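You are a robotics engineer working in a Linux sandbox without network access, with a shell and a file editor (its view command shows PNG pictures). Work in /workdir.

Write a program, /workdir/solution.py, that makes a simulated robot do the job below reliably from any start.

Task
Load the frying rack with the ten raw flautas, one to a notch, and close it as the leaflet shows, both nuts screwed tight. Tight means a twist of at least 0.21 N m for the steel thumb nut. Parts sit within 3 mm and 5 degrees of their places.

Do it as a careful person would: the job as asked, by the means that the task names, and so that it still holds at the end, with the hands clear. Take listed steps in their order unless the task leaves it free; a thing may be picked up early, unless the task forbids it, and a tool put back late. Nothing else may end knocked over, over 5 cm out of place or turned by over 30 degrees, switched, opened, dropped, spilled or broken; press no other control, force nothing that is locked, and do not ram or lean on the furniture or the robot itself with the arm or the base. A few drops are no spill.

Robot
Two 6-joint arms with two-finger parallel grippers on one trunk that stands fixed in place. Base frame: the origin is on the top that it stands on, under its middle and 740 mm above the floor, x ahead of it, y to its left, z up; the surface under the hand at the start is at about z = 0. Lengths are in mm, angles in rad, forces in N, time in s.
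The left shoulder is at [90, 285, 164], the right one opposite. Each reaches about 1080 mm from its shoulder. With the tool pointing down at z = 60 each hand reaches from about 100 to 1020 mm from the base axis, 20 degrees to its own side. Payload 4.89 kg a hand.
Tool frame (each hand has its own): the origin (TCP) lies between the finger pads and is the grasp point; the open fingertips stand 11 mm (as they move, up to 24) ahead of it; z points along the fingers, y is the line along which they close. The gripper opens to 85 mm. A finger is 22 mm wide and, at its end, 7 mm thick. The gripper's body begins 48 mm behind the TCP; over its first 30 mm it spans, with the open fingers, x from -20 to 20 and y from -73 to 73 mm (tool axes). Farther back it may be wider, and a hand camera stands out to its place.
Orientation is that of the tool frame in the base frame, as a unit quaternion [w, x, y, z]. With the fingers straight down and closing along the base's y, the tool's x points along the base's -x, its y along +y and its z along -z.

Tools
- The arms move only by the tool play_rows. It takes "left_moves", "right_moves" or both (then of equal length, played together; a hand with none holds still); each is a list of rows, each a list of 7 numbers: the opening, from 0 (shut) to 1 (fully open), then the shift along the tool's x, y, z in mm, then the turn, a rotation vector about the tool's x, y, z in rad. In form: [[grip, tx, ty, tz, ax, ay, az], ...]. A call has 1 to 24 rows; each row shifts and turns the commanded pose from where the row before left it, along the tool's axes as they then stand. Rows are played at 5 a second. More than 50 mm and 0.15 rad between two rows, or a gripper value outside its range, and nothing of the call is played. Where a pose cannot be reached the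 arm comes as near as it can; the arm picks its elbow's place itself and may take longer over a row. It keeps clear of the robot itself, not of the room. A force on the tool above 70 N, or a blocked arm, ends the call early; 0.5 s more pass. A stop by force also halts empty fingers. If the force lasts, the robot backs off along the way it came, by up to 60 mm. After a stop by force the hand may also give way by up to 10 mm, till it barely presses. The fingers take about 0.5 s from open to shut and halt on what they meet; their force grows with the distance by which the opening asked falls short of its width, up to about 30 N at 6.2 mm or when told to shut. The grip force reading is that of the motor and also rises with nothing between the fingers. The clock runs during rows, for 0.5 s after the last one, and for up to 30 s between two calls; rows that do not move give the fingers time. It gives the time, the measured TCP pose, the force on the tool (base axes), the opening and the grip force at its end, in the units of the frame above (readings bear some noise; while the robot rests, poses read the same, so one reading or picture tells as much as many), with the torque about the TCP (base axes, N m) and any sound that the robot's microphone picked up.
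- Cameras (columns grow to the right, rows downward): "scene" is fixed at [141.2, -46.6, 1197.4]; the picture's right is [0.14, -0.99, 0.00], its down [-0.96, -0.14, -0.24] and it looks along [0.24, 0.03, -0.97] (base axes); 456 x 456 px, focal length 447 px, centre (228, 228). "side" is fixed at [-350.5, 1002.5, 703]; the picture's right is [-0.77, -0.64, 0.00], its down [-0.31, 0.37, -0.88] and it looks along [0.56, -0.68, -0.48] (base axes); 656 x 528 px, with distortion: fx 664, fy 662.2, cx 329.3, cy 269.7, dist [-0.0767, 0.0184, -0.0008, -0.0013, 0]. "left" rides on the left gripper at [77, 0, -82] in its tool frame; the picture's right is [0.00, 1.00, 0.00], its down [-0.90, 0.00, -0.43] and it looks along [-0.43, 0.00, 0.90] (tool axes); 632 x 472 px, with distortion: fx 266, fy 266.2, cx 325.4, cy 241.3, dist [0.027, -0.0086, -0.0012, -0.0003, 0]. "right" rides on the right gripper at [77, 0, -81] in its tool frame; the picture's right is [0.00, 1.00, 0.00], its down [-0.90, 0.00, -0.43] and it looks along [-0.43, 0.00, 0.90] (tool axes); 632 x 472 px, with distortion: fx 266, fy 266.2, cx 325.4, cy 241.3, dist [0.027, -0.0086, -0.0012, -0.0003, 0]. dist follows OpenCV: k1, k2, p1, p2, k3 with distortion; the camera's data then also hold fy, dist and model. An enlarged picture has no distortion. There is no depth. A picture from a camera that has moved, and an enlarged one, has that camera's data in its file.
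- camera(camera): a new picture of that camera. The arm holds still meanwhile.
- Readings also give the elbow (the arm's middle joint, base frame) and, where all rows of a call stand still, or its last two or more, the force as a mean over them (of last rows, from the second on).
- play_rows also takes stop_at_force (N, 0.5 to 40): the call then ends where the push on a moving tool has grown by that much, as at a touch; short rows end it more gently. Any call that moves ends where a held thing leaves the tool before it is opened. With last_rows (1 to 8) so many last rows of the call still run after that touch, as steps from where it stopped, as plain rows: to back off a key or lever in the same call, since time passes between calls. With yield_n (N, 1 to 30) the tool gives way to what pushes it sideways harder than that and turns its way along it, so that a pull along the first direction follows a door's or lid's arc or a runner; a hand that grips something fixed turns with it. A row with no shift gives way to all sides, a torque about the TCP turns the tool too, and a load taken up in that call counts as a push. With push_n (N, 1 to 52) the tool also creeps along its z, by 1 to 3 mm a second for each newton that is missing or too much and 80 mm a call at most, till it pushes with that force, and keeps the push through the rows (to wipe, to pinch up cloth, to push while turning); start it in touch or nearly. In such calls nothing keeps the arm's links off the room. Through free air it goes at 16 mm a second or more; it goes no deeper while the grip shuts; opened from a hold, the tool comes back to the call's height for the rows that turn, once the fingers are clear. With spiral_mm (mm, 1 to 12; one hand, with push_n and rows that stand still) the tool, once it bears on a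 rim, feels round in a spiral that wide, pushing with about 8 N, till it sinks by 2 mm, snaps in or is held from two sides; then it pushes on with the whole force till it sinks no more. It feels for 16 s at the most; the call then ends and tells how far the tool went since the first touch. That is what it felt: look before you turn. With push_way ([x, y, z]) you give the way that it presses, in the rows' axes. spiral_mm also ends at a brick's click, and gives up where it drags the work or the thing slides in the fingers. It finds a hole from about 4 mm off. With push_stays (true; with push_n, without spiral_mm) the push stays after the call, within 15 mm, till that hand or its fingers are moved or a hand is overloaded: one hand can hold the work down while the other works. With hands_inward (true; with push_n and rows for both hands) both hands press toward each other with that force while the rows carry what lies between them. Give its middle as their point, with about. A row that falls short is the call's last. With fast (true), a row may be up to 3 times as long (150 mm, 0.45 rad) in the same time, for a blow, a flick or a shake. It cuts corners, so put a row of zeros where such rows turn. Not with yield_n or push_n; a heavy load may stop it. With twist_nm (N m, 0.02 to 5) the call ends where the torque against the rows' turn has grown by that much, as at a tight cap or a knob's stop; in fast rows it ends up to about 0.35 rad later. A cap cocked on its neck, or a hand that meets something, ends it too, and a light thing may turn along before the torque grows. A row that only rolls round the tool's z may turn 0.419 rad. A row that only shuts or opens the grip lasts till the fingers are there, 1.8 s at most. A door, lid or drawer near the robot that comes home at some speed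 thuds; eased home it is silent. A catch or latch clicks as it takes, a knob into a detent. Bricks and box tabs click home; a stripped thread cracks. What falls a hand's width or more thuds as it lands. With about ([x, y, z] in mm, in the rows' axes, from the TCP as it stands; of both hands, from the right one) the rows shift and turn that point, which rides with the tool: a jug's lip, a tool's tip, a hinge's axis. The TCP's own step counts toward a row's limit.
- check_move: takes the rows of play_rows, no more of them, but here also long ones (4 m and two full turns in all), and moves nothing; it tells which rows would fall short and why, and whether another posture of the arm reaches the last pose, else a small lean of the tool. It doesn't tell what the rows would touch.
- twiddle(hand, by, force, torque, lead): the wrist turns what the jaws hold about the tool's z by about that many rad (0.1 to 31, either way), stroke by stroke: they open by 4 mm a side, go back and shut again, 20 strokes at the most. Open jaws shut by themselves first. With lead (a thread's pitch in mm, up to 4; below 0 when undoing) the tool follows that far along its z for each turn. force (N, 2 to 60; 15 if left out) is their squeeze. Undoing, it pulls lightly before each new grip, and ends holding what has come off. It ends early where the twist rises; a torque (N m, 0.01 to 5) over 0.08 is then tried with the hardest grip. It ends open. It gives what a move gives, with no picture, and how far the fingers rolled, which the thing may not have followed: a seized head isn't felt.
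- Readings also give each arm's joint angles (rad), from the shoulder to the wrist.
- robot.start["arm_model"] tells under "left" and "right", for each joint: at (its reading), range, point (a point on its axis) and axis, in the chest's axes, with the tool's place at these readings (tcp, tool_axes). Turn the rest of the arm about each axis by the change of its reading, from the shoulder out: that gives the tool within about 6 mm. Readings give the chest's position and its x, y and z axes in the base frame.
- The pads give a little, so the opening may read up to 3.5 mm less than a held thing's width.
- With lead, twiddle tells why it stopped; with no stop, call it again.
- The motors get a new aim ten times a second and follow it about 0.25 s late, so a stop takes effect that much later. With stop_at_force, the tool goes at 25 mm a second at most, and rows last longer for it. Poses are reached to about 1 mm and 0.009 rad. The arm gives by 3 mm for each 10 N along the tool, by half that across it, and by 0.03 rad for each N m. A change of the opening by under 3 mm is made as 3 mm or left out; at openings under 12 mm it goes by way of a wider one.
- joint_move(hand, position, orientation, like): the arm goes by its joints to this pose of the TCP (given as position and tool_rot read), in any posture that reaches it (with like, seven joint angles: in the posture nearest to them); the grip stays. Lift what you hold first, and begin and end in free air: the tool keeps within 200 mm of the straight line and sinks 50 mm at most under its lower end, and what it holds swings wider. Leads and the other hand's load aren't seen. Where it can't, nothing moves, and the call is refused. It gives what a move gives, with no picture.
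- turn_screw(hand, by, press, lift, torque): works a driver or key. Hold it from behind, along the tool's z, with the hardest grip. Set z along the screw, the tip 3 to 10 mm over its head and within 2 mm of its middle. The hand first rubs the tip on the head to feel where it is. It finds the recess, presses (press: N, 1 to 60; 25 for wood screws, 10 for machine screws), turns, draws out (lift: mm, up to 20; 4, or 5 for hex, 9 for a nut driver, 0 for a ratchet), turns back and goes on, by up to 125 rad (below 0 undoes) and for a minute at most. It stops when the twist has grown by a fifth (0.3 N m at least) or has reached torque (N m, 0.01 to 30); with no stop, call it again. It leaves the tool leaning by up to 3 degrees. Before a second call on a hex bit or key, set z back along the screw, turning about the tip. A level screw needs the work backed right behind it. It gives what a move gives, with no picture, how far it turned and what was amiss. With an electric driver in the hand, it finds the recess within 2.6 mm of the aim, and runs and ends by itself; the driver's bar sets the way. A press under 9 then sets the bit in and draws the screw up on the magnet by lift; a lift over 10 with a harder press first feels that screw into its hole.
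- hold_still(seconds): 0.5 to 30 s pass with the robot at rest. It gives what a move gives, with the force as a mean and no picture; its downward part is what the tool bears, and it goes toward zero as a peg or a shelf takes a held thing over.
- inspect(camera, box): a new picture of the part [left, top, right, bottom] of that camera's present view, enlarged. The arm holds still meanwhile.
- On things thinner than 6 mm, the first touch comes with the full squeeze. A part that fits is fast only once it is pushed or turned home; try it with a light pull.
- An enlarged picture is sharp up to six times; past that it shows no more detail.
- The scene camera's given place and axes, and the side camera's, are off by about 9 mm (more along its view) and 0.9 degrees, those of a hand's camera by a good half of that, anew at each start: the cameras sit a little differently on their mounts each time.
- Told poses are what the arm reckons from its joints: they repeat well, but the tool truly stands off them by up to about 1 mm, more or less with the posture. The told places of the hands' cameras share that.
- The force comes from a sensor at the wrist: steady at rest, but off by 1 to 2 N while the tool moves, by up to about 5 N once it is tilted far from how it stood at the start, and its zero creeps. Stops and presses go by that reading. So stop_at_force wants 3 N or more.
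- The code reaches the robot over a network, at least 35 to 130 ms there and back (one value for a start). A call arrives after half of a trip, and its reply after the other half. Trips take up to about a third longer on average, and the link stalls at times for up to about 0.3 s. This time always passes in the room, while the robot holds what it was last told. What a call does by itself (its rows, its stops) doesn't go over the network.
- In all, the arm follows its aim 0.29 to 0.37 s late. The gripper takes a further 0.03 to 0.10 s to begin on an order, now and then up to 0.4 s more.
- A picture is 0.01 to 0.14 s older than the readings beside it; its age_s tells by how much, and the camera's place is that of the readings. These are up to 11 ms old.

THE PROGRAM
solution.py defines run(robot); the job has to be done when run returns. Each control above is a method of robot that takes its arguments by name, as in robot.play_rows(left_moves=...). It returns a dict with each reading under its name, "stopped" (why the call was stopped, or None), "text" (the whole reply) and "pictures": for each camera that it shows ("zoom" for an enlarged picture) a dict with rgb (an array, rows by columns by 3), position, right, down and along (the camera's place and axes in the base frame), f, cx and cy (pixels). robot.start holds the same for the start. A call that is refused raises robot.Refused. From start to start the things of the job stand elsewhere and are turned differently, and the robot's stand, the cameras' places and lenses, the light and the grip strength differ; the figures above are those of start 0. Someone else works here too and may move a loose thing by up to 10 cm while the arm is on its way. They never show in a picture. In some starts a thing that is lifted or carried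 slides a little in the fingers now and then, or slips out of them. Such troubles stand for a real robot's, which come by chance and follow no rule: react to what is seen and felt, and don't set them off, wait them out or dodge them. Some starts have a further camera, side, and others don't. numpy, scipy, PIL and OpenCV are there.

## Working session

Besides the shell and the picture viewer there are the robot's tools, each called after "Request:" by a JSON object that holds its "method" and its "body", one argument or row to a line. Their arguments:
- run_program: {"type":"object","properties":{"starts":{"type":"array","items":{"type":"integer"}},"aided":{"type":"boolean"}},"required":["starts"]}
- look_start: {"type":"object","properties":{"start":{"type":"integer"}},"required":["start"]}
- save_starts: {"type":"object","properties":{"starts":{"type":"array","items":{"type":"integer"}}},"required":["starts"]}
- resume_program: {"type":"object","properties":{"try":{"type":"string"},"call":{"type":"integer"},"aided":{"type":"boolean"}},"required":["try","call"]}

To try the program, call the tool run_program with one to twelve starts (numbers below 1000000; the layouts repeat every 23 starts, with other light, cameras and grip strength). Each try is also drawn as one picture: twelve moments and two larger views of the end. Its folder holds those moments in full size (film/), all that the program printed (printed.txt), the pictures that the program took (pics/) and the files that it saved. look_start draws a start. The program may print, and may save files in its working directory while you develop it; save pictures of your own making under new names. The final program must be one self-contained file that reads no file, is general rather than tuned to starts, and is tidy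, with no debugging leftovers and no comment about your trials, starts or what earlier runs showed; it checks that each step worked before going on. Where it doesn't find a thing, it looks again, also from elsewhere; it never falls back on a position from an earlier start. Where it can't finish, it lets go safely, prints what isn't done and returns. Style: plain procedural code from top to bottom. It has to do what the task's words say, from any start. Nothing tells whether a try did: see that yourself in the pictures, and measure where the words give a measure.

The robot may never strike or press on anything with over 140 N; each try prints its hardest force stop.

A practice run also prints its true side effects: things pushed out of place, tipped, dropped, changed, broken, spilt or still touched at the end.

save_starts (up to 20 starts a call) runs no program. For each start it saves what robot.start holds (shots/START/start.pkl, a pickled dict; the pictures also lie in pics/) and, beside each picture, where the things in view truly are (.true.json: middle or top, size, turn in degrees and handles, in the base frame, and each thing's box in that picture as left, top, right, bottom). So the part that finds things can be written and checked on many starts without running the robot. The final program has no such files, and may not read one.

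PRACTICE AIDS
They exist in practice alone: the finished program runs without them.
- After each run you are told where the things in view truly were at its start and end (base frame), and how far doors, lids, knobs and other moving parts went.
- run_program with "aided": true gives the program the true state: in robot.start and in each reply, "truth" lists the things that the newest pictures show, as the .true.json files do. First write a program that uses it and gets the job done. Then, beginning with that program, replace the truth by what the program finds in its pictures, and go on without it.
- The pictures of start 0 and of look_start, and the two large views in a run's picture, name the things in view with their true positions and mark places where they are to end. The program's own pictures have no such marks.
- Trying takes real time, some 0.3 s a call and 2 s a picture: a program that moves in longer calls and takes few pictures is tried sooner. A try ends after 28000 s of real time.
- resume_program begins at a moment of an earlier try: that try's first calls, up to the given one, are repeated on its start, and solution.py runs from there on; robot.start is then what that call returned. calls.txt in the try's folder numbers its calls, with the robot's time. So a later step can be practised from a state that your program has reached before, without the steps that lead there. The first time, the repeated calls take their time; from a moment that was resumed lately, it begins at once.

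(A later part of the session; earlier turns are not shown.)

```bash
cd /workdir && cat src/f_job.py
```

```text
# ---------------------------------------------------------------- taking things
# For each kind: its width between the pads, and the opening asked to come near it, to hold it and to let it go.
WIDTHS = {"flauta": (23.2, 37, 21.7, 28), "spacer": (22, 38, 0, 30), "nut": (27, 42, 0, 36), "tier": (14, 30, 0, 24),
          "grid": (44.4, 54, 0, 52), "handle": (18, 40, 0, 34)}
PITCHES = (-0.73, 1.02)  # between which the hand keeps off the table


def holds(part):
    if part["kind"] == "flauta":
        return reading("grip_force") > 1.5 or reading("width") > 22.7
    return abs(reading("width") - WIDTHS[part["kind"]][0]) < 4.5


def grips(part):
    """Ways to take a part, each with its cost: where the fingertips go, and the hand's yaw and pitch."""
    kind, frame, middle = part["kind"], part["frame"], place_of(part)
    if kind in SMALL and abs(frame[2, 2]) > 0.7:
        upright = kind == "spacer" or frame[2, 2] > 0
        tip = middle + [0, 0, 3 if kind == "spacer" else -3 if upright else 0]
        for yaw, pitch in itertools.product(np.arange(24) * np.pi / 12, (0, 0.3, 0.5, 0.7, 0.9, 1, -0.3, -0.5, -0.66)):
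            cost = 2 * abs(pitch) + bool(pitch) if upright else abs(pitch) + 3 * (-0.6 < pitch < 0.85)
            yield cost, raised_tip(tip, pitch, middle[2] - (6 if not upright else 14)), yaw, pitch
    elif kind in SMALL:
        for half_turn, pitch in itertools.product((0, np.pi), (0.9, -0.66, 1, 0, 0.3, 0.5, 0.7, -0.3, -0.5)):
            yaw = np.arctan2(frame[1, 2], frame[0, 2]) + half_turn
            along = pointing(middle, yaw, pitch)[:3, 2]
            rights_it = not -0.6 < pitch < 0.85 and (kind == "spacer" or along @ frame[:3, 2] < 0)
            yield (abs(pitch) + (2.5 if rights_it else 6),
                   raised_tip(middle + 5 * along, pitch, middle[2] - WIDTHS[kind][0] / 2), yaw, pitch)
    else:
        ways = {"flauta": [(0, 20, -4, 0.26), (1, 20, -3, 0.5), (2, 34, -4, 0.26), (4, 0, -5, 0), (4, -30, -5, 0)],
                "tier": [(0, 0, -3, 0), (3, 0, 1.5, 0)], "handle": [(0, 0, 62, 0)],
                "grid": [(cost, x, z, 0) for cost, z in ((0, -3), (3, 1.2)) for x in (-22.5, 22.5)]}[kind]
        for (cost, x, z, pitch), half_turn in itertools.product(ways, (0, np.pi)):
            end = frame @ turn(z=half_turn + (np.pi / 2 if kind == "grid" else 0))
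            yield cost, apply(end, [x, 0, 0]) + [0, 0, z], heading(end), pitch


def raised_tip(tip, pitch, floor):
    """A place for the fingertips, raised so that their lower corner keeps off a floor."""
    return np.append(tip[:2], max(tip[2], floor + 2.5 + 11 * abs(np.sin(pitch))))


def effort(T):
    """How awkward a tool frame is for the working arm."""
    arm = posture(T)
    return 99.0 if arm is None else 0.12 * arm[1] ** 2 + norm(T[:2, 3] - shoulder()[:2]) / 700


def best_first(options, room):
    """Goes through options that begin with their cost, the cheapest first. The function room gives an option's
    clearance; a small one adds to its cost, and none rules it out."""
    waiting, options = [], sorted((option for option in options if option[0] < 50), key=lambda option: option[0])
    for option in options + [(np.inf,)]:
        waiting.sort(key=lambda entry: entry[0])
        while waiting and waiting[0][0] <= option[0]:
            yield waiting.pop(0)[1]
        free = room(option) if option[0] < np.inf else 0
        if free > 1:
            waiting.append((option[0] + 4 / min(free, 10) - 0.4, option))


def choose_grip(parts):
    """The part to take and the tool frame to take it with; puts the hand for it to work."""
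    def room(option):
        _, part, grip = option
        width, solids = WIDTHS[part["kind"]][1], obstacles(part)
        free = clearance(grip, width, solids)
        return min([free] + [clearance(grip @ shift(z=-back), width, solids) for back in (25, 60, 130) if free > 1])

    hands = ["left", "right"] if np.mean([place_of(part)[1] for part in parts]) > 150 else ["right", "left"]
    if parts[0]["kind"] == "flauta":
        hands = ["left", "right"]
    for hand in hands:
        use(hand, wide=min(place_of(part)[1] * -SIDE[hand] for part in parts) < -200)
        options = []
        for part in parts:
            for cost, tip, yaw, pitch in grips(part):
                grip = pointing(tip, yaw, pitch) @ shift(z=-fingertip(WIDTHS[part["kind"]][0]))
                options.append((cost + effort(grip) + 2 * part.get("failures", 0), part, grip))
        for _, part, grip in itertools.islice(best_first(options, room), 150):
            if reachable(grip @ shift(z=-130), grip @ shift(z=-60), grip):
                return part, grip
    raise GiveUp("no hand can get at a " + parts[0]["kind"])


def take(parts):
    """Takes the handiest of these parts."""
    part, grip = choose_grip(parts)
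    kind, on_part, pictures = part["kind"], inverse(part["frame"]) @ grip, []
    part["failures"] = part.get("failures", 0) + 1
    travel(grip @ shift(z=-130))
    set_opening(WIDTHS[kind][1])
    for back, slack in ((130, 4.0), (45, 1.5)):
        if pictures and feel(grip @ shift(z=-back), 5):
            raise Setback("the hand met something above the " + kind)
        pictures.append(shoot(part_skin(part), 35 if kind in SMALL else 18))
        if not refit(part, pictures, slack):
            forget(part)
            raise Setback("the %s isn't where it was" % kind)
        grip = part["frame"] @ on_part
    move(grip @ shift(z=-40))
    if feel(grip, 4, step=3.5):
        raise Setback("the fingers met something beside the " + kind)
    set_opening(WIDTHS[kind][2])
    if not holds(part):
        set_opening(WIDTHS[kind][1])
        raise Setback("the fingers missed the " + kind)
    in_hand = inverse(on_part)
    in_hand[[0, 2], 3] = apply(inverse(tool()), place_of(part))[[0, 2]]
    part["in hand"] = in_hand @ turn(x=np.pi) if kind == "spacer" and in_hand[2, 2] > 0 else in_hand
    part.setdefault("home", part["frame"])
    part["tries"] = 0
    S["held"] = part
    move(shift(z=12) @ aim(), shift(z=12) @ aim() @ shift(z=-40))


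def look_in_hand(picture):
    """Sees whether the held part has slid between the fingers, and where to."""
    part = S["held"]
    pads = tool() @ shift(z=fingertip(WIDTHS[part["kind"]][0]) - 6)
    roll = 0.02 if part["kind"] in ("handle", "grid") else 0.002
    kept, slid = (fit(part, [picture], [slack, 0.15, slack, roll, slack / 50, 0.002], about=pads)
                  for slack in (1.0 if part["kind"] == "flauta" else 0.4, 4.0))
    found = slid if slid["likeness"] > kept["likeness"] + 0.1 else kept
    if found["likeness"] > 0.25:
        part.update({"frame": found["frame"], "in hand": inverse(tool()) @ found["frame"]})
    return found["likeness"] > 0.25


def let_go():
    set_opening(WIDTHS[S["held"]["kind"]][3])
    S["held"] = None


# ---------------------------------------------------------------- putting things down
THREAD_START = 8.0  # how far above its seat a nut begins to bite
SEAM = 89.5  # the height on the posts at which the thread ends and parts may catch
PITCH_OF_THREAD, TWIST = 1.25, 0.32  # mm a turn, and N m: half as much again as counts as tight


def free_spots(part):
    """Tool frames, with their costs, that put the held spacer or nut on the table as nearly upright as can be."""
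    in_hand, things = part["in hand"], [solid for solid in obstacles() if solid is not TABLE]
    upright = np.arctan2(in_hand[0, 2], -in_hand[2, 2])
    pitch = next(p for p in upright + np.array([0, 1, -1, 2, -2]) * np.pi / 2 if PITCHES[0] < p < PITCHES[1])
    for x, y in itertools.product(range(140, 470, 25), range(-320, 100, 25)):
        spot = np.array([x, y, 10.0])
        free = gap(spot[None], things, 110)
        for yaw in np.arange(8) * np.pi / 4 if free > 30 else ():
            T = pointing([0, 0, 0], yaw, pitch)
            lowest = apply(T @ in_hand, kind_skin(part["kind"]))[:, 2].min()
            T = shift(*np.array([x, y, -lowest]) - apply(T, in_hand[:3, 3]) * [1, 1, 0]) @ T
            yield effort(T) + effort(pointing(spot, 0)) + norm(spot - place_of(part)) / 300 + 120 / free, T


def set_down():
    """Puts the held part down for a new grip: a small one on a free spot, any other where it came from."""
    def room(option):
        things = [solid for solid in obstacles() if solid is not TABLE]
        width = WIDTHS[kind][3]
        return min(5 * clearance(option[1], width, [TABLE]), clearance(option[1], width, things, True) - 12)

    part = S["held"]
    kind = part["kind"]
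    look_in_hand(shoot(part_skin(part), 35))
    goals = [part["home"] @ inverse(part["in hand"])]
    if kind in SMALL:
        goals = (T for _, T in itertools.islice(best_first(free_spots(part), room), 60))
    for goal in goals:
        if reachable(shift(z=60) @ goal, goal, goal @ shift(z=-60)):
            travel(shift(z=60) @ goal)
            if not feel(shift(z=6) @ goal, 4):
                feel(shift(z=-4) @ goal, 3, step=1.0)
            let_go()
            T = part["frame"]
            if kind in SMALL:
                axis = T[:3, 2] * ([0, 0, 1] if abs(T[2, 2]) > 0.7 else [1, 1, 0])
                T[:3, :3] = Rotation.align_vectors([axis], [T[:3, 2]])[0].as_matrix() @ T[:3, :3]
            part["failures"] = -2
            move(aim() @ shift(z=-60))
            return
    raise GiveUp("there is no free spot for the " + kind)


def choose_seat(seat):
    """The turn of the held part on its seat that suits the arm best, and how far above the seat it is let go."""
    def room(option):
        width, strokes = WIDTHS[kind][3], (0.8, -0.8) if kind == "nut" else ()
        free = clearance(option[1], width, solids) + (1 if kind == "flauta" else 0)
        way = [shift(z=z) @ option[1] for z in (15, 40, 80)] + [option[1] @ turn(z=angle) for angle in strokes]
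        return min([free] + [clearance(T, width, solids) + 2 for T in way if free > 1])

    part = S["held"]
    kind, solids, options = part["kind"], obstacles(), []
    angles = np.arange(0, 6.28, np.pi / 12 if kind in SMALL else np.pi)
    for angle, drop in itertools.product(angles, range(0, 24, 2) if kind == "spacer" else [0]):
        goal = shift(z=drop) @ S["rack"]["frame"] @ seat @ turn(z=angle) @ inverse(part["in hand"])
        if norm(lean_and_yaw(goal)[0]) < (0.05 if kind == "nut" else 1.1):
            options.append((effort(goal) + drop / 10, goal, seat @ turn(z=angle), drop))
    for _, goal, turned, drop in itertools.islice(best_first(options, room), 30):
        if reachable(shift(z=120) @ goal, goal):
            return turned, drop
    return None


def over_seat(part, seat, rise, aside=(0.0, 0.0, 0.0)):
    """The tool frame that has the part so far above its seat, and aside along x and y and round z (mm at a post)."""
    return shift(*aside[:2], rise) @ S["rack"]["frame"] @ seat @ turn(z=aside[2] / POST) @ inverse(part["in hand"])


def height_over(seat):
    return place_of(S["held"])[2] - apply(S["rack"]["frame"], seat[:3, 3])[2]


def slide_down(seat, rises, rest):
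    """Lowers the held part along the posts, through these rises, till it bears at about the rise rest. Where it
    catches, it is lifted a little and eased away from what presses on it, or else tried further aside."""
    def load():
        return np.append(reading("force"), 1000 * reading("wrist_torque")[2] / POST)

    part, hanging, aside, tries = S["held"], load(), np.zeros(3), 0
    for rise in rises:
        while feel(over_seat(part, seat, rise, aside), 3, step=2.0) or (load() - hanging)[2] > 1.5:
            tries += 1
            if tries > 6 and height_over(seat) < rest + 6 or tries > 18 and height_over(seat) < rest + 12:
                return
            if tries > 18:
                raise Setback("the %s catches on a post" % part["kind"])
            lifted = max(height_over(seat), rise) + 2.5
            play([over_seat(part, seat, lifted, aside)])
            push = (load() - hanging)[[0, 1, 3]]
            if norm(push) > 1.2:
                aside += (0.3 + 0.15 * norm(push)) * unit(push)
            else:
                aside += (0.7 + 0.15 * tries) * np.array([np.cos(2.4 * tries), np.sin(2.4 * tries), 0])
            play([over_seat(part, seat, lifted, aside)])
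    if rises[-1] > rest:
        feel(over_seat(part, seat, rest - 3, aside), 3, step=1.0)


def put_in(seat, drop):
    """Lowers the held part onto its seat in the rack, or to drop above it, and lets it go."""
    part = S["held"]
    kind, underside = part["kind"], apply(seat, kind_skin(part["kind"]))[:, 2].min()
    high, low = POST_TOP + 40 - underside, 24 if kind == "flauta" else POST_TOP + 10 - underside
    part["tries"] += 1
    travel(over_seat(part, seat, high))
    for rise, slack, margin in ((high, 2.0, 90), (low, 0.8, 50)):
        if rise == low and feel(over_seat(part, seat, low), 4):
            raise Setback("the %s met something above the rack" % kind)
        picture = shoot(part_skin(part), margin)
        follow_rack(picture, slack, kind != "flauta")
        if not look_in_hand(picture):
            raise Setback("the %s doesn't show between the fingers" % kind)
    move(over_seat(part, seat, low - 3))
    if kind == "flauta":
        feel(over_seat(part, seat, 0), 3, step=2.0)
        if height_over(seat) > 9:
            raise Setback("the flauta didn't go into its notch")
    else:
        rest = THREAD_START if kind == "nut" else drop
        last = rest if drop > 3 else rest + 4
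        stops = np.array([POST_TOP - 2, POST_TOP - 6, SEAM + 3, SEAM - 1.5, SEAM - 5]) - underside
        slide_down(seat, [*stops[stops > last + 1], last], rest)
    if kind != "nut":
        let_go()
    S["held"] = None
    part.update(seat=seat, frame=S["rack"]["frame"] @ seat, placings=part.get("placings", 0) + 1)
    if kind != "nut":
        move(over_seat(part, seat, max(low + 25, 70)))
        confirm([other for other in parts_of(kind) if "seat" in other and (
            other is part or kind == "flauta" and other["seat"][2, 3] == seat[2, 3])])


def confirm(parts):
    """Sees that these parts sit on their seats, from up to three sides; one that doesn't counts as loose again."""
    kind = parts[0]["kind"]
    points = np.concatenate([part_skin(part) for part in parts])
    for twist in (None, 0.0, 0.9):
        picture = shoot(points, 50) if twist is None else look_at(points.mean(0), 280, 130, twist)
        if picture:
            follow_rack(picture, 1.5, False)
            found = [fitted(part, [picture], 1.5 if twist is None else 3.5, solids_but(part)) for part in parts]
            astray = [(part, seen) for part, seen in zip(parts, found) if not sits(part, seen)]
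            parts = [part for part, _ in astray]
        if not parts:
            return
    for part, seen in astray:
        del part["seat"]
        part.update(frame=seen["frame"], failures=-9)
        if seen["likeness"] < LEAST_LIKENESS[kind] - 0.1:
            forget(part)
    raise Setback("a %s isn't on its seat" % kind)


def sits(part, seen):
    off = inverse(part["frame"]) @ seen["frame"]
    return (seen["likeness"] > LEAST_LIKENESS[part["kind"]] - 0.2 and abs(off[2, 3]) < 3.5
            and norm(off[:2, 3]) < 1.6 + 0.7 * part["placings"])


def twiddle(by):
    """Turns the nut between the fingers by so many rad, or till it is tight. Gives whether the twist got there."""
    reply = call("twiddle", hand=S["hand"], by=by, force=15, torque=TWIST, lead=np.copysign(PITCH_OF_THREAD, by))
    S["opening"][S["hand"]], S["aim"][S["hand"]] = float(reading("width")), tool()
    return "torque" in (reply["stopped"] or "")


def screw_on(nut):
    """Gives the nut that was last put on a post some turns. It is tight once the twist is reached on its seat."""
    if "rise" in nut:
        over = over_seat(nut, nut["seat"], 70)
        if norm(tool()[:3, 3] - over[:3, 3]) > 15:
            travel(over)
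        set_opening(WIDTHS["nut"][1])
        picture = shoot(part_skin(nut), 60)
        follow_rack(picture, 1.0, True)
        lifted = dict(nut, frame=shift(z=nut["rise"]) @ nut["frame"])
        seen = fit(lifted, [picture], [0.7, 0.7, 2.5, 0, 0, 0], others=solids_but(nut))
        if seen["likeness"] < 0.35:
            forget(nut)
            raise Setback("the nut isn't on its post")
        nut["rise"] = place_of(seen)[2] - place_of(nut)[2]
        if nut["stopped"] and nut["rise"] < 2.5:
            nut["tight"] = True
            return
        grip = seen["frame"] @ inverse(nut["in hand"])
        move(shift(z=25) @ grip)
        if feel(grip, 4, step=3.5):
            raise Setback("the fingers met something beside the nut")
        if nut["stopped"]:
            twiddle(-6)
    nut.update(rise=nut.get("rise", THREAD_START), stopped=False)
    before = tool()[2, 3]
    nut["stopped"] = twiddle(25)
    nut["rise"] = max(nut["rise"] + tool()[2, 3] - before, 0)
    move(over_seat(nut, nut["seat"], 70))


# ---------------------------------------------------------------- the job

def leaflet():
    """What goes into the rack, in its order: the kind of each part and its seat in the rack's frame."""
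    def flautas(z):
        return [("flauta", flat(x, 0, z, np.pi / 2)) for x in NOTCHES]

    def pair(kind, z):
        return [(kind, shift(x, 0, z)) for x in (-POST, POST)]

    return (flautas(25.5) + pair("spacer", 28.5) + [("tier", shift(z=43.5))] + flautas(63.5) + pair("spacer", 66.5)
            + [("grid", shift(z=81.5)), ("handle", shift(z=89.5))] + pair("nut", 108.5))


def steps_left():
    done = [part["seat"][:3, 3] for part in S["parts"] if "seat" in part and part.get("tight", part["kind"] != "nut")]
    return [(kind, seat) for kind, seat in leaflet() if not any(norm(seat[:3, 3] - place) < 1 for place in done)]


def work_on(kind, seat):
    """Does what comes next on the way to getting a part of this kind onto its seat."""
    if S["rack is"] == "lost":
        if S["held"] and kind in PLATES:
            set_down()
        find_rack()
    for nut in parts_of("nut"):
        if "seat" in nut and not nut.get("tight"):
            return screw_on(nut)
    if not S["held"]:
        search(SMALL if kind in SMALL else PLATES if kind in PLATES else (kind,), lambda: not missing(kind))
        if not loose(kind):
            raise GiveUp("no %s is to be found" % kind)
        take(loose(kind))
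    choice = S["held"]["tries"] < 3 and choose_seat(seat)
    if choice:
        put_in(*choice)
        S["rack is"] = "known"
    else:
        set_down()


def back_off():
    """Takes the hand straight up out of whatever it was doing."""
    if S["held"] and not holds(S["held"]):
        forget(S["held"])
        S["held"] = None
    if S["held"] and S["held"]["tries"] == 2:
        S["rack is"] = "lost"
    play(route([raised(aim(), 190)], 15.0))


def set_up(robot):
    start = robot.start
    rack = dict(kind="base", frame=shift(340, 20))
    S.update(robot=robot, reading=start, hand="right", held=None, parts=[], rack=rack, aim={}, floor={},
             opening={hand: FULL_OPENING for hand in SIDE}, mount={hand: np.eye(4) for hand in SIDE},
             shoulders={hand: np.add(start["arm_model"][hand]["point"][0], start["chest position"]) for hand in SIDE})
    S["lens"] = {hand: start["pictures"][hand] for hand in SIDE}
    S["last seen"] = {kind: np.array([380.0, -330] if kind not in SMALL else [190.0, -330]) for kind in COUNT}
    S["last seen"]["flauta"] = np.array([360.0, 290])


def survey():
    """Calibrates both cameras and finds all parts."""
    use("right")
    find_rack()
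    if missing("base"):
        S["parts"].append(S["rack"])
    calibrate()
    search(PLATES + ("tray",), lambda: not any(map(missing, PLATES)))
    search(SMALL, lambda: not any(map(missing, SMALL)))
    use("left")
    calibrate()
    search(("flauta",), lambda: not missing("flauta"))
    S["rack is"] = "known"


def load_and_close():
    attempts, troubled, surveyed = [], False, False
    while steps_left():
        attempts.append(len(steps_left()))
        if attempts.count(attempts[-1]) > 20:
            raise GiveUp("a %s wouldn't go into its place" % steps_left()[0][0])
        try:
            if troubled:
                back_off()
            if not surveyed:
                survey()
            surveyed, troubled = True, False
            work_on(*steps_left()[0])
        except Setback as setback:
            print("Trying again:", setback)
            troubled = True


def stand_clear():
    """Puts down what is still held and takes both hands aside."""
    try:
        back_off()
        if S["held"]:
            set_down()
        use("left")
        use("right")
    except (GiveUp, Setback) as why:
        print("The hands aren't clear:", why)


def run(robot):
    set_up(robot)
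    try:
        load_and_close()
        print("The rack is loaded and closed, and both nuts are tight.")
    except GiveUp as why:
        print("Stopped, as %s. Not yet in place: %s." % (why, ", ".join(kind for kind, _ in steps_left())))
    stand_clear()
```

```bash
cd /workdir && cat hooks.py res.py ed.py lg.sh show.py dev.py truth.py build.py; ls runs | tail -30; nproc; free -g
```

```text
# ======== development hooks (not part of the final program)
import base64, pickle, time, traceback, zlib
np.set_printoptions(precision=2, suppress=True, linewidth=200)
DEV = dict(calls=0, pics=[], states={}, depth=0, log=open("log.txt", "w"), t0=time.time())
def say(*a):
    print("[%d t=%.0f w=%.0f]" % (DEV["calls"], S.get("reading", {}).get("t", 0), time.time() - DEV["t0"]), "  " * DEV["depth"], *a, file=DEV["log"], flush=True)
def brief(v):
    if isinstance(v, dict) and "kind" in v:
        F = v["frame"]
        return "%s%s yaw%.1f z%s L%.2f" % (v["kind"], F[:3, 3].round(1), np.degrees(heading(F)), F[:3, 2].round(3), v.get("likeness", 0))
    if isinstance(v, dict) and "rgb" in v: return "pic%s" % v.get("n")
    if isinstance(v, np.ndarray) and v.shape == (4, 4):
        lean, yaw = lean_and_yaw(v)
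        return "T%s yaw%.2f lean%s" % (v[:3, 3].round(1), yaw, lean[:2].round(3)) if v[2, 2] < 0 else "F%s" % v[:3, 3].round(1)
    if isinstance(v, (list, tuple)): return "[" + ", ".join(brief(x) for x in v[:3]) + ("..%d" % len(v) if len(v) > 3 else "") + "]"
    if callable(v): return "fn"
    if isinstance(v, (float, np.floating)): return "%.2f" % v
    return str(v)[:60]
def logged(name, after=None, enter=True):
    inner = globals()[name]
    def wrapper(*a, **k):
        if enter: say(name, *map(brief, a))
        DEV["depth"] += 1
        try:
            r = inner(*a, **k)
        except Exception as e:
            DEV["depth"] -= 1; say(name, "raised", type(e).__name__, e); raise
        DEV["depth"] -= 1
        if after: say(name, "->", after(r, *a))
        return r
    globals()[name] = wrapper
def snapshot():
    return pickle.loads(pickle.dumps({k: v for k, v in S.items() if k not in ("robot", "reading", "lens")}))
_call, _shoot, _fill, _run, _fit, _likeness = call, shoot, work_on, run, fit, likeness
DEV["fits"] = []
def fit(*a, **k):
    r = _fit(*a, **k); DEV["fits"] = DEV["fits"][-3:] + [r]; return r
def likeness(picture, part, *a):
    r = _likeness(picture, part, *a)
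    if "play" in part: DEV["L"] = r
    return r
def call(name, **k):
    DEV["calls"] += 1
    r = _call(name, **k)
    if name in ("twiddle",) or "spiral_mm" in k or "push_n" in k: say(name, {a: b for a, b in k.items() if "moves" not in a and a != "hand"}, {a: b for a, b in r.items() if not a.startswith(("left_", "right_", "chest")) and a not in ("text", "t", "pictures")}, tool()[:3, 3], reading("force"), reading("wrist_torque"), reading("width"))
    elif r.get("stopped"): "changed by as much" in r["stopped"] or say("STOP", r["stopped"][:200], tool()[:3, 3], reading("force"))
    for key in r:
        if "fall short" in key and DEV.get("verbose"): say(r[key][-170:])
        if "sound" in key or "hear" in key: say("SOUND", key, r[key])
    return r
def shoot(*a):
    p = _shoot(*a); p["n"] = len(DEV["pics"])
    DEV["pics"].append(dict({k: p[k] for k in ("tool", "frame", "f", "centre", "hands", "n")}, png=cv2.imencode(".png", p["rgb"])[1], state=snapshot(), call=DEV["calls"], width=float(reading("width"))))
    return p
def work_on(kind, seat, *a):
    DEV["states"][DEV["calls"]] = snapshot(); say("==== FILL", kind, seat[:3, 3])
    _fill(kind, seat, *a)
state = lambda r, *a: "%s at %s F%s M%s w%.1f g%.1f" % (r, tool()[:3, 3].round(1), reading("force"), reading("wrist_torque"), reading("width"), reading("grip_force"))
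logged("find_rack", lambda r: brief(S["rack"]))
logged("calibrate", lambda r: "%s %s %s" % (S["mount"][S["hand"]][:3, 3], 1000 * rotvec(S["mount"][S["hand"]]), brief(S["rack"])))
logged("look_at", lambda r, *a: "%s %s" % (brief(r), a[0]), False)
logged("candidates", lambda r, p, k, s, l: "%s %s: %s" % (k, l, " ".join("%s%.2f" % (place_of(q).round(), q["likeness"]) for q in r[:12])), False)
logged("choose_grip", lambda r, *a: S["hand"] + " " + brief(r), False)
logged("refit", lambda r, part, pics, s: "%s %s %s" % (r, brief(pics), brief(part)), False)
logged("follow_rack", lambda r, p, *s: "%s %s L%.2f" % (brief(p), brief(S["rack"])[:-19], DEV["L"]), False)
logged("look_in_hand", lambda r, p: "%s %s %s rot%s kept %.2f slid %.2f %s" % (r, brief(p), S["held"]["in hand"][:3, 3], (1000 * S["held"]["in hand"][:3, 2]).round(), DEV["fits"][-2]["likeness"], DEV["fits"][-1]["likeness"], (inverse(tool()) @ DEV["fits"][-1]["frame"])[:3, 3]), False)
logged("choose_seat", lambda r, *a: brief(r), False)
logged("feel", lambda r, *a: "%s err%s" % (state(r), tool()[:3, 3] - a[0][:3, 3]), False)
logged("set_opening", lambda r, *a: "%s %s" % (a[0], state(r)), False)
logged("sits", lambda r, p, s: "%s %s L%.2f %s" % (r, p["kind"], s["likeness"], (inverse(p["frame"]) @ s["frame"])[:3, 3]), False)
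logged("screw_on", lambda r, n: "rise %.1f stopped %s tight %s L%.2f" % (n["rise"], n["stopped"], n.get("tight"), DEV["fits"][-1]["likeness"]), False)
logged("slide_down", lambda r, seat, *a: "height %.1f" % height_over(seat), False)
logged("travel", lambda r, g: brief(g), False)
for _n in ("set_down", "back_off", "forget", "put_in"): logged(_n)
def run(robot):
    try:
        main(robot) if "main" in globals() else _run(robot)
    except Exception:
        say(traceback.format_exc()); print(traceback.format_exc()[-600:])
    for part in S["parts"]: say("END", brief(part), "seated" if "seat" in part else "")
    DEV["states"][DEV["calls"]] = snapshot()
    pickle.dump((DEV["pics"], DEV["states"]), open("log.pkl", "wb"))
def resume(robot, packed):
    S.update(pickle.loads(zlib.decompress(base64.b64decode(packed))), robot=robot, reading=robot.start)
    S["lens"] = {h: dict(rgb=np.zeros((472, 632, 3)), f=266.0, cx=325.4, cy=241.3) for h in SIDE}
"""res.py run start call [main.py]: builds solution.py that resumes with the state saved at that call"""
import sys,pickle,glob,base64,zlib,subprocess
run,start,call=sys.argv[1:4]
d=glob.glob(f'/workdir/runs/{int(run):03d}_start{start}')[0]
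pics,states=pickle.load(open(d+'/log.pkl','rb'))
if call=='?': print({k:sum('seat' in p for p in v['parts']) for k,v in states.items()}); sys.exit()
st=states[int(call)]; st.setdefault('aim',{}); st.setdefault('rack is','known'); [p.setdefault('placings',1) for p in st['parts'] if 'seat' in p]; st.setdefault('floor',dict(left=0.2,right=0.9))
packed=base64.b64encode(zlib.compress(pickle.dumps(st))).decode()
body=open(sys.argv[4]).read() if len(sys.argv)>4 else '''def go():
    global survey
    survey = lambda: None
    load_and_close(); stand_clear()
'''
open('/tmp/resume.py','w').write(body+f'\ndef main(robot):\n    resume(robot, "{packed}")\n    DEV["calls"] = {call}\n    go()\n')
subprocess.run(['python3','/workdir/build.py','hooks.py','/tmp/resume.py'],cwd='/workdir')
def sub(name,old,new,count=1):
    import glob
    p=glob.glob(f'/workdir/src/{name}_*.py')[0] if len(name)==1 else name
    s=open(p).read(); assert s.count(old)>=1,('NOT FOUND',old[:70]); assert count!=1 or s.count(old)==1,('MANY',old[:70])
    open(p,'w').write(s.replace(old,new))
def func(name,fn,new):
    """replace a whole top-level function"""
    import glob,re
    p=glob.glob(f'/workdir/src/{name}_*.py')[0]; s=open(p).read()
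    m=re.search(r'^def '+fn+r'\(.*?(?=\n\n\n\S|\n*\Z)',s,re.S|re.M); assert m,fn
    open(p,'w').write(s[:m.start()]+new.strip('\n')+s[m.end():])
#!/bin/bash
# lg.sh run start [from to]
f=$(ls -d /workdir/runs/$(printf %03d $1)_start$2)/log.txt
sed -E 's/ t=[0-9]+ w=[0-9]+\] +/] /; s/ +/ /g; s/\[ /[/g; s/ z\[0\. 0\. 1\.\]//g' $f | cut -c1-${W:-190} | sed -n "${3:-1},${4:-\$}p"
"""show.py run start cols n n n...  -> v/s.png with the state AFTER each picture (next picture's state) overlaid; suffix r = raw"""
exec(open('/workdir/dev.py').read())
run,start,cols,*ns=sys.argv[1:]
pics,states=logof(run,start); ims=[]
for n in ns:
    p=pics[int(n.rstrip('r'))]; enter(p)
    if n.endswith('r'): ims.append(overlay(p,[],text=n)); continue
    im=None; parts=[q for q in S['parts'] if in_view(p,project(p,place_of(q)),-150)]
    im=overlay(p,[],text=n)
    for q in parts:
        oth=solids_but(q); pts,w=seen_outline(p,q,oth)
        if len(pts)<3: continue
        ok=abs(match(p,q,pts,w)[1])<1.7*leeway(p,q)
        for uv,o in zip(project(p,pts),ok): cv2.circle(im,tuple(int(round(v)) for v in uv),1,(0,255,0) if o else (255,0,255),-1)
    ims.append(im)
tile(ims,int(cols),'v/s.png')
"""offline helpers: exec the modules, load pictures, draw overlays"""
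import glob,pickle,sys,time
for f in sorted(glob.glob('/workdir/src/[a-y]_*.py')): exec(compile(open(f).read(),f,'exec'))
from surv import tile
np.set_printoptions(precision=2,suppress=True,linewidth=170)
def raw(p,c=np.zeros(6)):
    T=np.eye(4); T[:3,:3]=Rotation.from_matrix(np.stack([p['right'],p['down'],p['along']],1)).as_matrix(); T[:3,3]=p['position']
    return (dict(rgb=p['rgb'],frame=T@shift(*c[:3])@turn(*c[3:]),f=p['f'],centre=np.array([p['cx'],p['cy']])-0.5,hands=[],tag=p.get('tag')))
def survey_pics(start):
    return {p['tag']:p for p in pickle.load(open(sorted(glob.glob(f'/workdir/runs/00[89]_start{start}/log.pkl'))[-1],'rb'))}
def overlay(pic,parts,others=(),gamma=0.7,show=None,text='',scale=1):
    im=np.ascontiguousarray((255*(pic['rgb'][...,::-1]/255.)**gamma).astype(np.uint8))
    if scale!=1: im=cv2.resize(im,None,fx=scale,fy=scale,interpolation=cv2.INTER_CUBIC)
    P=lambda q: tuple(int(round(v)) for v in (q+0.5)*scale-0.5)
    if show:
        for q in edges(pic,dict(kind=show))['pixels']: u,v=P(q); im[min(v,im.shape[0]-1),min(u,im.shape[1]-1)]=(255,255,0)
    for part in parts:
        pts,w=seen_outline(pic,part,others)
        if not len(pts): continue
        m=match(pic,part,pts,w)[1]; ok=abs(m)<1.7*leeway(pic,part)
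        for q,o in zip(project(pic,pts),ok): cv2.circle(im,P(q),1,(0,255,0) if o else (255,0,255),-1)
        cv2.putText(im,f"{part['kind'][:3]} {likeness(pic,part,others):.2f}",P(project(pic,part['frame'][:3,3])+[12,-12]),0,0.45,(0,255,255),1)
    cv2.putText(im,text,(4,16),0,0.55,(0,255,255),2)
    return im
def pose(part):
    F=part['frame']; return f"{part['kind']} {F[:3,3].round(1)} yaw {np.degrees(heading(F)):.1f} z-axis {F[:3,2].round(2)} like {part.get('likeness',0):.2f}"
def calibrated(s,run='010'):
    r,LOG=pickle.load(open(f'/workdir/runs/{run}_start{s}/log.pkl','rb')); cal=pickle.load(open(f'/workdir/v/cal{s}.pkl','rb'))
    out=[]
    for p in LOG:
        x=cal[p['hand']]; out.append(dict(p,frame=p['tool']@CAMERA@shift(*x[:3])@turn(*x[3:6])))
    return dict(r,frame=flat(*cal['right'][6:10])),out
def centre_of(p,z=0): return on_level(p,np.array([315.5,235.5]),z)
def logof(run,start=None):
    d=sorted(glob.glob(f'/workdir/runs/{int(run):03d}_start{start if start is not None else "*"}'))[0]
    pics,states=pickle.load(open(d+'/log.pkl','rb'))
    for p in pics: p['rgb']=cv2.imdecode(p['png'],1)
    return pics,states
def enter(p):
    S.clear(); S.update(pickle.loads(pickle.dumps(p['state']))); return p
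def ortho(p,F,u0,u1,v0,v1,res,grid=10,gamma=0.8):
    """rectify onto the x-y plane of frame F (x to the right, y up)"""
    X,Y=np.meshgrid(np.arange(u0,u1,res),np.arange(v1,v0,-res))
    uv=project(p,apply(F,np.stack([X,Y,0*X],-1).reshape(-1,3))).reshape(*X.shape,2).astype(np.float32)
    im=cv2.remap(np.ascontiguousarray((255*(p['rgb'][...,::-1]/255.)**gamma).astype(np.uint8)),uv[...,0],uv[...,1],cv2.INTER_CUBIC)
    for x in np.arange(np.ceil(u0/grid)*grid,u1,grid):
        for y in np.arange(np.ceil(v0/grid)*grid,v1,grid): cv2.circle(im,(int(round((x-u0)/res)),int(round((v1-y)/res))),1,(0,255,0),-1)
        if round(x/grid)%2==0: cv2.putText(im,'%d'%x,(int((x-u0)/res)-8,12),0,0.4,(0,255,255),1)
    for y in np.arange(np.ceil(v0/grid)*grid,v1,grid):
        if round(y/grid)%2==0: cv2.putText(im,'%d'%y,(0,int((v1-y)/res)+4),0,0.4,(0,255,255),1)
    return im
import json,glob,sys
def things(i):
    seen={}
    for f in sorted(glob.glob(f'/workdir/shots/{i}/pics/*.true.json')):
        d=json.load(open(f))
        for t in d['things']:
            t.pop('box',None); seen[json.dumps(t)]=t
    return [seen[k] for k in sorted(seen)]
if __name__=='__main__':
    for i in sys.argv[1:]:
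        print('START',i)
        for t in things(i): print(t)
"""build.py [main]  -> solution.py; with a main file also the dev hooks"""
import glob,sys
parts=[open(f).read().strip('\n') for f in sorted(glob.glob('/workdir/src/[a-y]_*.py'))]
for extra in sys.argv[1:]: parts.append(open(extra).read().strip('\n'))
open('/workdir/solution.py','w').write('\n\n\n'.join(parts)+'\n')
print(sum(p.count('\n')+3 for p in parts),'lines')
008_start96
008_start97
008_start98
008_start99
009_start104
009_start105
009_start106
009_start107
009_start108
009_start109
009_start110
009_start111
009_start112
009_start113
009_start114
010_start104
010_start106
010_start108
010_start109
011_start0
012_start0
013_start0
014_start0
015_start0
016_start0
017_start0
018_start0
019_start0
020_start116
020_start127
2
               total        used        free      shared  buff/cache   available
Mem:               3           0           3           0           0           3
Swap:              0           0           0
```

View /workdir/start0/pics/000_scene.png

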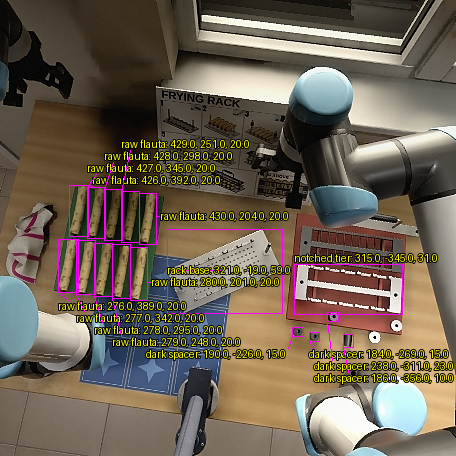

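```bash
cd /workdir && ls runs/020_start127 runs/020_start127/film; wc -l runs/020_start*/log.txt; cat runs/020_start127/printed.txt; W=170 ./lg.sh 20 127 | grep -v -E "travel|feel ->|set_opening" | tail -90
```

```text
runs/020_start127:
calls.txt
film
film.png
log.pkl
log.txt
pics
printed.txt
solution.py

runs/020_start127/film:
00_0s.png
01_25s.png
02_66s.png
03_91s.png
04_132s.png
05_172s.png
06_244s.png
07_308s.png
08_433s.png
09_539s.png
10_706s.png
11_777s.png
  451 runs/020_start116/log.txt
  470 runs/020_start127/log.txt
  921 total
Trying again: the spacer left the fingers
Trying again: the rack isn't where it was
Stopped, as no hand can get at a spacer. Not yet in place: spacer, grid, handle, nut, nut.
[329] put_in F[-40.5 0. 63.5] 0
[332] follow_rack -> pic74 base[332.1 130.6 -0.1] yaw-19. L0.73
[332] look_in_hand -> True pic74 [19.5 0.04 24.01] rot[254. -0. -967.] kept 0.52 slid 0.52 [19.21 0.04 23.12]
[334] follow_rack -> pic75 base[332.1 130.8 -0.1] yaw-19. L0.74
[334] look_in_hand -> True pic75 [19.75 0.1 23.8 ] rot[250. -0. -968.] kept 0.41 slid 0.42 [19.68 0.1 22.68]
[339] follow_rack -> pic76 base[331.9 130.6 -0.2] yaw-19. L0.78
[339] sits -> True flauta L0.73 [-0.38 0.73 0.24]
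[339] sits -> True flauta L0.69 [-0.26 1.51 0.09]
[339] ==== FILL flauta [0. 0. 63.5]
[340] choose_grip -> left [flauta[441.8 431.6 18.6] yaw0.5 z[-0. -0. 1.] L0.81, T[467.9 431.9 37.5] yaw0.01 lean[-0. 0.26]]
[343] refit -> True [pic77] flauta[441.6 431.6 18.2] yaw0.6 z[-0. -0. 1.] L0.91
[345] refit -> True [pic77, pic78] flauta[441.5 431.5 18.2] yaw0.6 L0.78
[350] choose_seat -> [F[0. 0. 63.5], 0]
[350] put_in F[0. 0. 63.5] 0
[353] follow_rack -> pic79 base[332.1 130.7 -0.3] yaw-19. L0.71
[353] look_in_hand -> True pic79 [20.63 0.04 24.85] rot[253. -0. -968.] kept 0.39 slid 0.35 [20.38 0.04 23.7 ]
[355] follow_rack -> pic80 base[332.1 130.6 -0.4] yaw-19. L0.73
[355] look_in_hand -> True pic80 [20.39 0.1 24.63] rot[251. -0. -968.] kept 0.44 slid 0.46 [19.72 0.1 22.9 ]
[360] follow_rack -> pic81 base[332. 130.6 -0.3] yaw-19. L0.77
[360] sits -> True flauta L0.69 [-0.45 1.01 0.21]
[360] sits -> True flauta L0.60 [0.2 1.57 0.07]
[360] sits -> True flauta L0.73 [0.02 1.42 0.09]
[360] ==== FILL flauta [40.5 0. 63.5]
[361] choose_grip -> left [flauta[442.2 384.5 18.8] yaw0.4 z[-0. -0. 1.] L0.80, T[468.3 384.7 37.8] yaw0.01 lean[-0. 0.26]]
[364] refit -> True [pic82] flauta[441.7 384.6 18.1] yaw0.6 z[-0. -0. 1.] L0.89
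[366] refit -> True [pic82, pic83] flauta[441.7 384.5 18.2] yaw0.6 L0.78
[371] choose_seat -> [F[40.5 0. 63.5], 0]
[371] put_in F[40.5 0. 63.5] 0
[374] follow_rack -> pic84 base[332.5 130.5 -0.5] yaw-19. L0.69
[374] look_in_hand -> True pic84 [20.71 0.03 25.45] rot[259. -0. -966.] kept 0.38 slid 0.38 [20.29 0.02 23.94]
[376] follow_rack -> pic85 base[332.3 130.6 -0.7] yaw-19. L0.75
[376] look_in_hand -> True pic85 [20.84 0.09 25.61] rot[253. -0. -967.] kept 0.58 slid 0.61 [20.27 0.09 25.27]
[381] follow_rack -> pic86 base[332.2 130.6 -0.7] yaw-19. L0.77
[381] sits -> True flauta L0.77 [-0.89 0.62 -0.38]
[381] sits -> True flauta L0.66 [0.49 1.38 0.04]
[381] sits -> True flauta L0.64 [-0.44 1.31 -0.06]
[381] sits -> True flauta L0.65 [-0.12 1.58 -0.1 ]
[381] ==== FILL flauta [81. 0. 63.5]
[382] choose_grip -> left [flauta[442.6 337.6 18.6] yaw0.5 L0.86, T[468.7 337.8 37.5] yaw0.01 lean[-0. 0.26]]
[385] refit -> True [pic87] flauta[442.3 337.5 18.3] yaw0.6 L0.90
[387] refit -> True [pic87, pic88] flauta[442.2 337.5 18.1] yaw0.6 z[0.01 0. 1. ] L0.89
[392] choose_seat -> [F[81. 0. 63.5], 0]
[392] put_in F[81. 0. 63.5] 0
[395] follow_rack -> pic89 base[332.3 130.4 -0.6] yaw-19. L0.66
[395] look_in_hand -> True pic89 [20.05 0.03 25.67] rot[254. -0. -967.] kept 0.25 slid 0.28 [19.45 0.02 25.08]
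[397] follow_rack -> pic90 base[332.1 131. -0.3] yaw-19. L0.67
[397] look_in_hand -> True pic90 [19.92 0.07 25.6 ] rot[253. -0. -967.] kept 0.59 slid 0.59 [19.57 0.07 24.93]
[402] follow_rack -> pic91 base[332.2 130.5 -0.9] yaw-19. L0.72
[402] sits -> True flauta L0.78 [-0.65 0.36 -0.17]
[402] sits -> True flauta L0.80 [-0.71 0.54 -0.44]
[402] sits -> True flauta L0.67 [0.17 1.66 -0.17]
[402] sits -> True flauta L0.71 [0.04 1.17 0.15]
[402] sits -> True flauta L0.75 [-0.43 1.18 -0.97]
[402] ==== FILL spacer [-122. 0. 66.5]
[407] choose_grip -> right [spacer[165.3 -337.6 14.7] yaw0.0 L0.83, T[175.2 -331.9 38.6] yaw0.52 lean[-0.25 0.43]]
[410] refit -> True [pic92] spacer[165. -337.7 14. ] yaw0.0 L0.98
[412] refit -> True [pic92, pic93] spacer[165. -337.6 14.2] yaw0.0 L0.96
[419] choose_seat -> [F[-122. 0. 66.5], 0]
[419] put_in F[-122. 0. 66.5] 0
[421] follow_rack -> pic94 base[330. 131.2 0.4] yaw-19. L0.69
[421] look_in_hand -> True pic94 [-1.46 -0.03 26.07] rot[479. -0. -878.] kept 0.76 slid 0.76 [-1.8 -0.03 25.95]
[423] follow_rack -> pic95 base[330.3 131. 0.4] yaw-19. L0.73
[423] look_in_hand -> True pic95 [-1.45 -0.05 25.98] rot[479. -0. -878.] kept 0.91 slid 0.91 [-1.26 -0.05 25.77]
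[440] slide_down -> height -0.7
[443] follow_rack -> pic96 base[330.6 130.5 0.4] yaw-19. L0.80
[443] sits -> True spacer L0.93 [0.06 0.07 -0.32]
[443] ==== FILL spacer [122. 0. 66.5]
[445] choose_grip raised GiveUp no hand can get at a spacer
[445] back_off
[446] END base[330.6 130.5 0.4] yaw-19.7 L0.00 
[446] END grid[412.1 -252.1 19. ] yaw91.4 L0.87 
[446] END tier[330.6 130.5 43.9] yaw-19.7 L0.69 seated
[446] END handle[485.1 -250.4 6.7] yaw91.4 L0.80 
[446] END tray[355.3 -254. 1.9] yaw1.4 L0.79 
[446] END spacer[445.5 89.4 28.9] yaw25.3 L0.92 seated
[446] END spacer[215.7 171.5 66.9] yaw-19.7 L0.96 seated
[446] END nut[98.2 -256. 13.8] yaw0.0 L0.84 
[446] END nut[332.9 -349.3 21.4] yaw-89.4 z[0.01 -1. 0. ] L0.67 
[446] END flauta[406.8 103.2 25.9] yaw-109.7 L0.80 seated
[446] END flauta[406.8 103.2 63.9] yaw-109.7 L0.89 seated
[446] END flauta[292.4 144.1 25.9] yaw-109.7 L0.66 seated
[446] END flauta[254.3 157.7 25.9] yaw-109.7 L0.72 seated
[446] END flauta[330.6 130.5 25.9] yaw-109.7 L0.87 seated
[446] END flauta[254.3 157.7 63.9] yaw-109.7 L0.86 seated
[446] END flauta[330.6 130.5 63.9] yaw-109.7 L0.78 seated
[446] END flauta[368.7 116.8 63.9] yaw-109.7 L0.78 seated
[446] END flauta[368.7 116.8 25.9] yaw-109.7 L0.72 seated
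[446] END flauta[292.4 144.1 63.9] yaw-109.7 L0.81 seated
[446] END spacer[215.7 171.5 28.9] yaw25.3 L0.90 seated
[446] END spacer[242.6 78.1 9.9] yaw89.9 z[0. 1. 0.] L0.62 
```

```bash
cd /workdir && W=200 ./lg.sh 20 127 | grep -n -E "FILL spacer|back_off" | head; W=200 ./lg.sh 20 127 | awk '/FILL spacer \[-122. 0. 28.5\]/{f=1} f{print; n++} n>75{exit}'
```

```text
162:[167] ==== FILL spacer [-122. 0. 28.5]
178:[180] back_off
180:[181] ==== FILL spacer [-122. 0. 28.5]
212:[210] ==== FILL spacer [122. 0. 28.5]
256:[252] back_off
414:[402] ==== FILL spacer [-122. 0. 66.5]
446:[443] ==== FILL spacer [122. 0. 66.5]
449:[445] back_off
[167] ==== FILL spacer [-122. 0. 28.5]
[168] travel -> T[430. 480. 330.] yaw0.00 lean[0. -0.]
[169] choose_grip -> right [spacer[233. -45.3 13.9] yaw0.0 L0.95, T[233. -45.3 40.7] yaw0.79 lean[0. -0.]]
[170] travel -> T[233. -45.3 170.7] yaw0.79 lean[0. -0.]
[171] set_opening -> 38 None at [231.9 -45.6 170.5] F[0.4 -0.7 -0.4] M[0.09 0.07 -0.01] w38.1 g0.1
[172] refit -> True [pic43] spacer[232.8 -45. 14. ] yaw0.0 L0.96
[173] feel -> False at [232.2 -45.3 85.8] F[-0.1 0. -0.6] M[-0.01 0. 0.02] w38.1 g0.0 err[-0.62 -0.35 0.04]
[174] refit -> True [pic43, pic44] spacer[232.7 -45.1 15.1] yaw0.2 L0.93
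[176] feel -> False at [232.1 -45.6 42.3] F[0.1 -0.6 0.2] M[0.1 0.03 0.01] w38.1 g0.2 err[-0.55 -0.51 0.43]
[177] set_opening -> 0 None at [232.1 -45.7 42.4] F[-0.2 -0.8 0.5] M[0.07 -0.01 0.01] w21.3 g43.7
[179] choose_seat -> [F[-122. 0. 28.5], 18]
[179] put_in F[-122. 0. 28.5] 18
[180] STOP stopped in row 9 (right hand): the held thing left the tool; the commanded pose is now the measured one [223.7 60.4 197. ] [0.5 -0.7 -0.7]
[180] SOUND heard thud
[180] travel raised Setback the spacer left the fingers
[180] put_in raised Setback the spacer left the fingers
[180] back_off
[180] forget spacer[224.1 60.9 169.7] yaw5.6 L0.93
[181] ==== FILL spacer [-122. 0. 28.5]
[183] travel -> T[237.9 108.1 302.5] yaw1.24 lean[-0.24 0.08]
[184] look_at -> pic45 [224.13 60.92 0. ]
[184] candidates -> spacer 0: [320. -67. 15.]0.96 [210. 112. 11.]0.70 [216. 167. 14.]0.67 [243. 78. 10.]0.62
[184] forget spacer[320. -66.5 14.5] yaw0.0 L0.96
[184] candidates -> nut 0: [315. 68. 14.]0.62
[185] choose_grip -> right [spacer[319.6 -66.6 14.6] yaw0.0 L0.96, T[319.6 -66.6 41.4] yaw0.52 lean[0. -0.]]
[186] travel -> T[319.6 -66.6 171.4] yaw0.52 lean[0. -0.]
[187] set_opening -> 38 None at [319.7 -66.6 171. ] F[-0.3 -0.8 0. ] M[0.1 -0.02 0. ] w38.1 g0.0
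[188] refit -> True [pic46] spacer[319.9 -66.2 14.1] yaw0.0 L0.93
[189] feel -> False at [320. -66.4 86.1] F[-0.4 -0.4 0.3] M[0.06 -0.05 0.01] w38.1 g0.1 err[0.13 -0.2 0.17]
[190] refit -> True [pic46, pic47] spacer[319.7 -66.3 15.1] yaw0.2 L0.90
[192] feel -> False at [319.6 -66.6 42.5] F[0.2 -0.4 0. ] M[0.05 0.05 0.03] w38.1 g0.0 err[-0.13 -0.28 0.59]
[193] set_opening -> 0 None at [319.6 -66.6 42.6] F[-0.4 0.1 0.4] M[0.03 0.02 0.02] w20.4 g43.8
[195] choose_seat -> [F[-122. 0. 28.5], 18]
[195] put_in F[-122. 0. 28.5] 18
[196] travel -> T[215.9 170.6 198.7] yaw0.97 lean[0. -0.]
[197] follow_rack -> pic48 base[330.4 131.2 0.8] yaw-19. L0.71
[197] look_in_hand -> True pic48 [-0.43 -0.09 27.67] rot[2. 0. -1000.] kept 0.58 slid 0.60 [-0.87 -0.09 28.32]
[198] feel -> False at [215.5 171.3 170.8] F[-0.2 -0.3 -1. ] M[0.03 -0.03 0.02] w20.4 g43.8 err[0.63 0.51 0.29]
[199] follow_rack -> pic49 base[330.8 131.5 0.8] yaw-19. L0.81
[199] look_in_hand -> True pic49 [-0.54 -0.16 27.84] rot[3. 1. -1000.] kept 0.67 slid 0.68 [-0.78 -0.15 28.21]
[201] feel -> False at [215.4 171.7 158.8] F[0.2 -0.1 -0.5] M[0.01 0.06 0.03] w20.4 g43.6 err[0.37 0.81 0.2 ]
[202] feel -> False at [215.4 171.5 154.8] F[-0.2 -1. -0.2] M[0.14 0. 0.02] w20.4 g43.8 err[0.37 0.61 0.2 ]
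[203] feel -> False at [215.4 171.6 136.8] F[0.4 -0.7 -0.7] M[0.08 0.06 0.02] w20.4 g43.9 err[0.37 0.71 0.7 ]
[204] feel -> False at [215.5 171.5 132.7] F[-0.4 -0.7 -0.4] M[0.12 -0.05 0.01] w20.4 g44.1 err[0.47 0.61 1.1 ]
[205] feel -> False at [215.4 171.4 129. ] F[0.6 0.5 -0.2] M[-0.08 0.1 0.02] w20.4 g43.7 err[0.37 0.51 0.9 ]
[207] feel -> False at [215. 171. 75.1] F[0.1 -0.8 -0.8] M[0.1 0.03 0.01] w20.4 g43.4 err[-0.03 0.11 0. ]
[207] slide_down -> height 18.0
[208] set_opening -> 30 None at [214.9 171. 75. ] F[-0.3 -1. -0.1] M[0.14 -0.03 0. ] w29.7 g0.0
[210] follow_rack -> pic50 base[330.9 131.3 0.3] yaw-19. L0.75
[210] sits -> True spacer L0.94 [-0.03 -0.01 -0.18]
[210] ==== FILL spacer [122. 0. 28.5]
[211] choose_grip -> right [spacer[209.4 -235. 22.4] yaw0.0 L0.88, T[209.4 -235. 49.2] yaw0.26 lean[0. -0.]]
[212] travel -> T[209.4 -235. 179.2] yaw0.26 lean[0. -0.]
[213] set_opening -> 38 None at [210.3 -234.5 178.8] F[-0.3 0. -0.2] M[0. 0. -0.01] w37.5 g0.1
[214] refit -> True [pic51] spacer[209.8 -234.8 22.5] yaw0.0 L0.94
[215] feel -> False at [210.2 -234.9 94.4] F[-0.6 -0.2 0.1] M[0.03 -0.07 0.01] w37.5 g0.0 err[0.44 -0.13 0.14]
[216] refit -> True [pic51, pic52] spacer[209.8 -234.8 22.4] yaw-0.0 L0.92
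[218] feel -> False at [210.1 -235.3 49.3] F[0.1 -0.9 -0.2] M[0.13 0.03 0.02] w37.5 g0.0 err[0.34 -0.47 0.1 ]
[219] set_opening -> 0 None at [210.1 -235.3 49.4] F[0.1 -1.2 0.7] M[0.11 0.04 0.01] w21.3 g44.1
[221] choose_seat -> [F[122. 0. 28.5], 18]
[221] put_in F[122. 0. 28.5] 18
[222] travel -> T[446.2 91.3 199.3] yaw0.71 lean[0. -0.]
[223] follow_rack -> pic53 base[331.1 131.2 0.6] yaw-19. L0.75
[223] look_in_hand -> True pic53 [0.23 -0.04 27.02] rot[-1. -0. -1000.] kept 0.85 slid 0.85 [0.26 -0.04 26.98]
[224] feel -> False at [446. 91.7 169.7] F[0.1 -0.1 -0.4] M[0.01 0.03 0.02] w21.3 g44.2 err[-0.45 0.49 0.08]
[225] follow_rack -> pic54 base[331.1 131.4 0.4] yaw-19. L0.76
[225] look_in_hand -> True pic54 [0.26 -0.07 26.89] rot[-1. -0. -1000.] kept 0.83 slid 0.85 [0.4 -0.08 26.68]
[227] feel -> False at [446.2 91.5 157.5] F[0.3 -0.8 -0.1] M[0.1 0.07 0. ] w21.3 g44.1 err[-0.29 -0.23 0.17]
[228] feel -> False at [446.3 91.7 153.6] F[-0.2 -0.6 -0.8] M[0.07 0. 0.02] w21.3 g43.6 err[-0.19 -0.03 0.27]
[229] feel -> False at [446.7 92.1 135.6] F[0. 0.1 -0.7] M[0. 0.01 0.03] w21.3 g43.6 err[0.21 0.37 0.77]
[230] feel -> False at [446.8 91.8 131.1] F[-0.1 -0.2 -0.1] M[0.02 0. -0.01] w21.3 g44.1 err[0.31 0.07 0.77]
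[231] feel -> False at [446.6 91.7 127.8] F[-0.1 -1.1 -1. ] M[0.16 0. 0.02] w21.3 g44.3 err[0.11 -0.03 0.97]
[233] feel -> False at [446.8 91.9 74.2] F[-0.9 -0.9 -0.3] M[0.13 -0.11 0.02] w21.3 g44.3 err[0.31 0.17 0.37]
[233] slide_down -> height 18.4
[234] set_opening -> 30 None at [446.9 91.9 74.1] F[-0.8 -0.9 0.3] M[0.13 -0.1 0.03] w30.5 g0.1
[236] follow_rack -> pic55 base[331.1 131.2 0.4] yaw-19. L0.89
```

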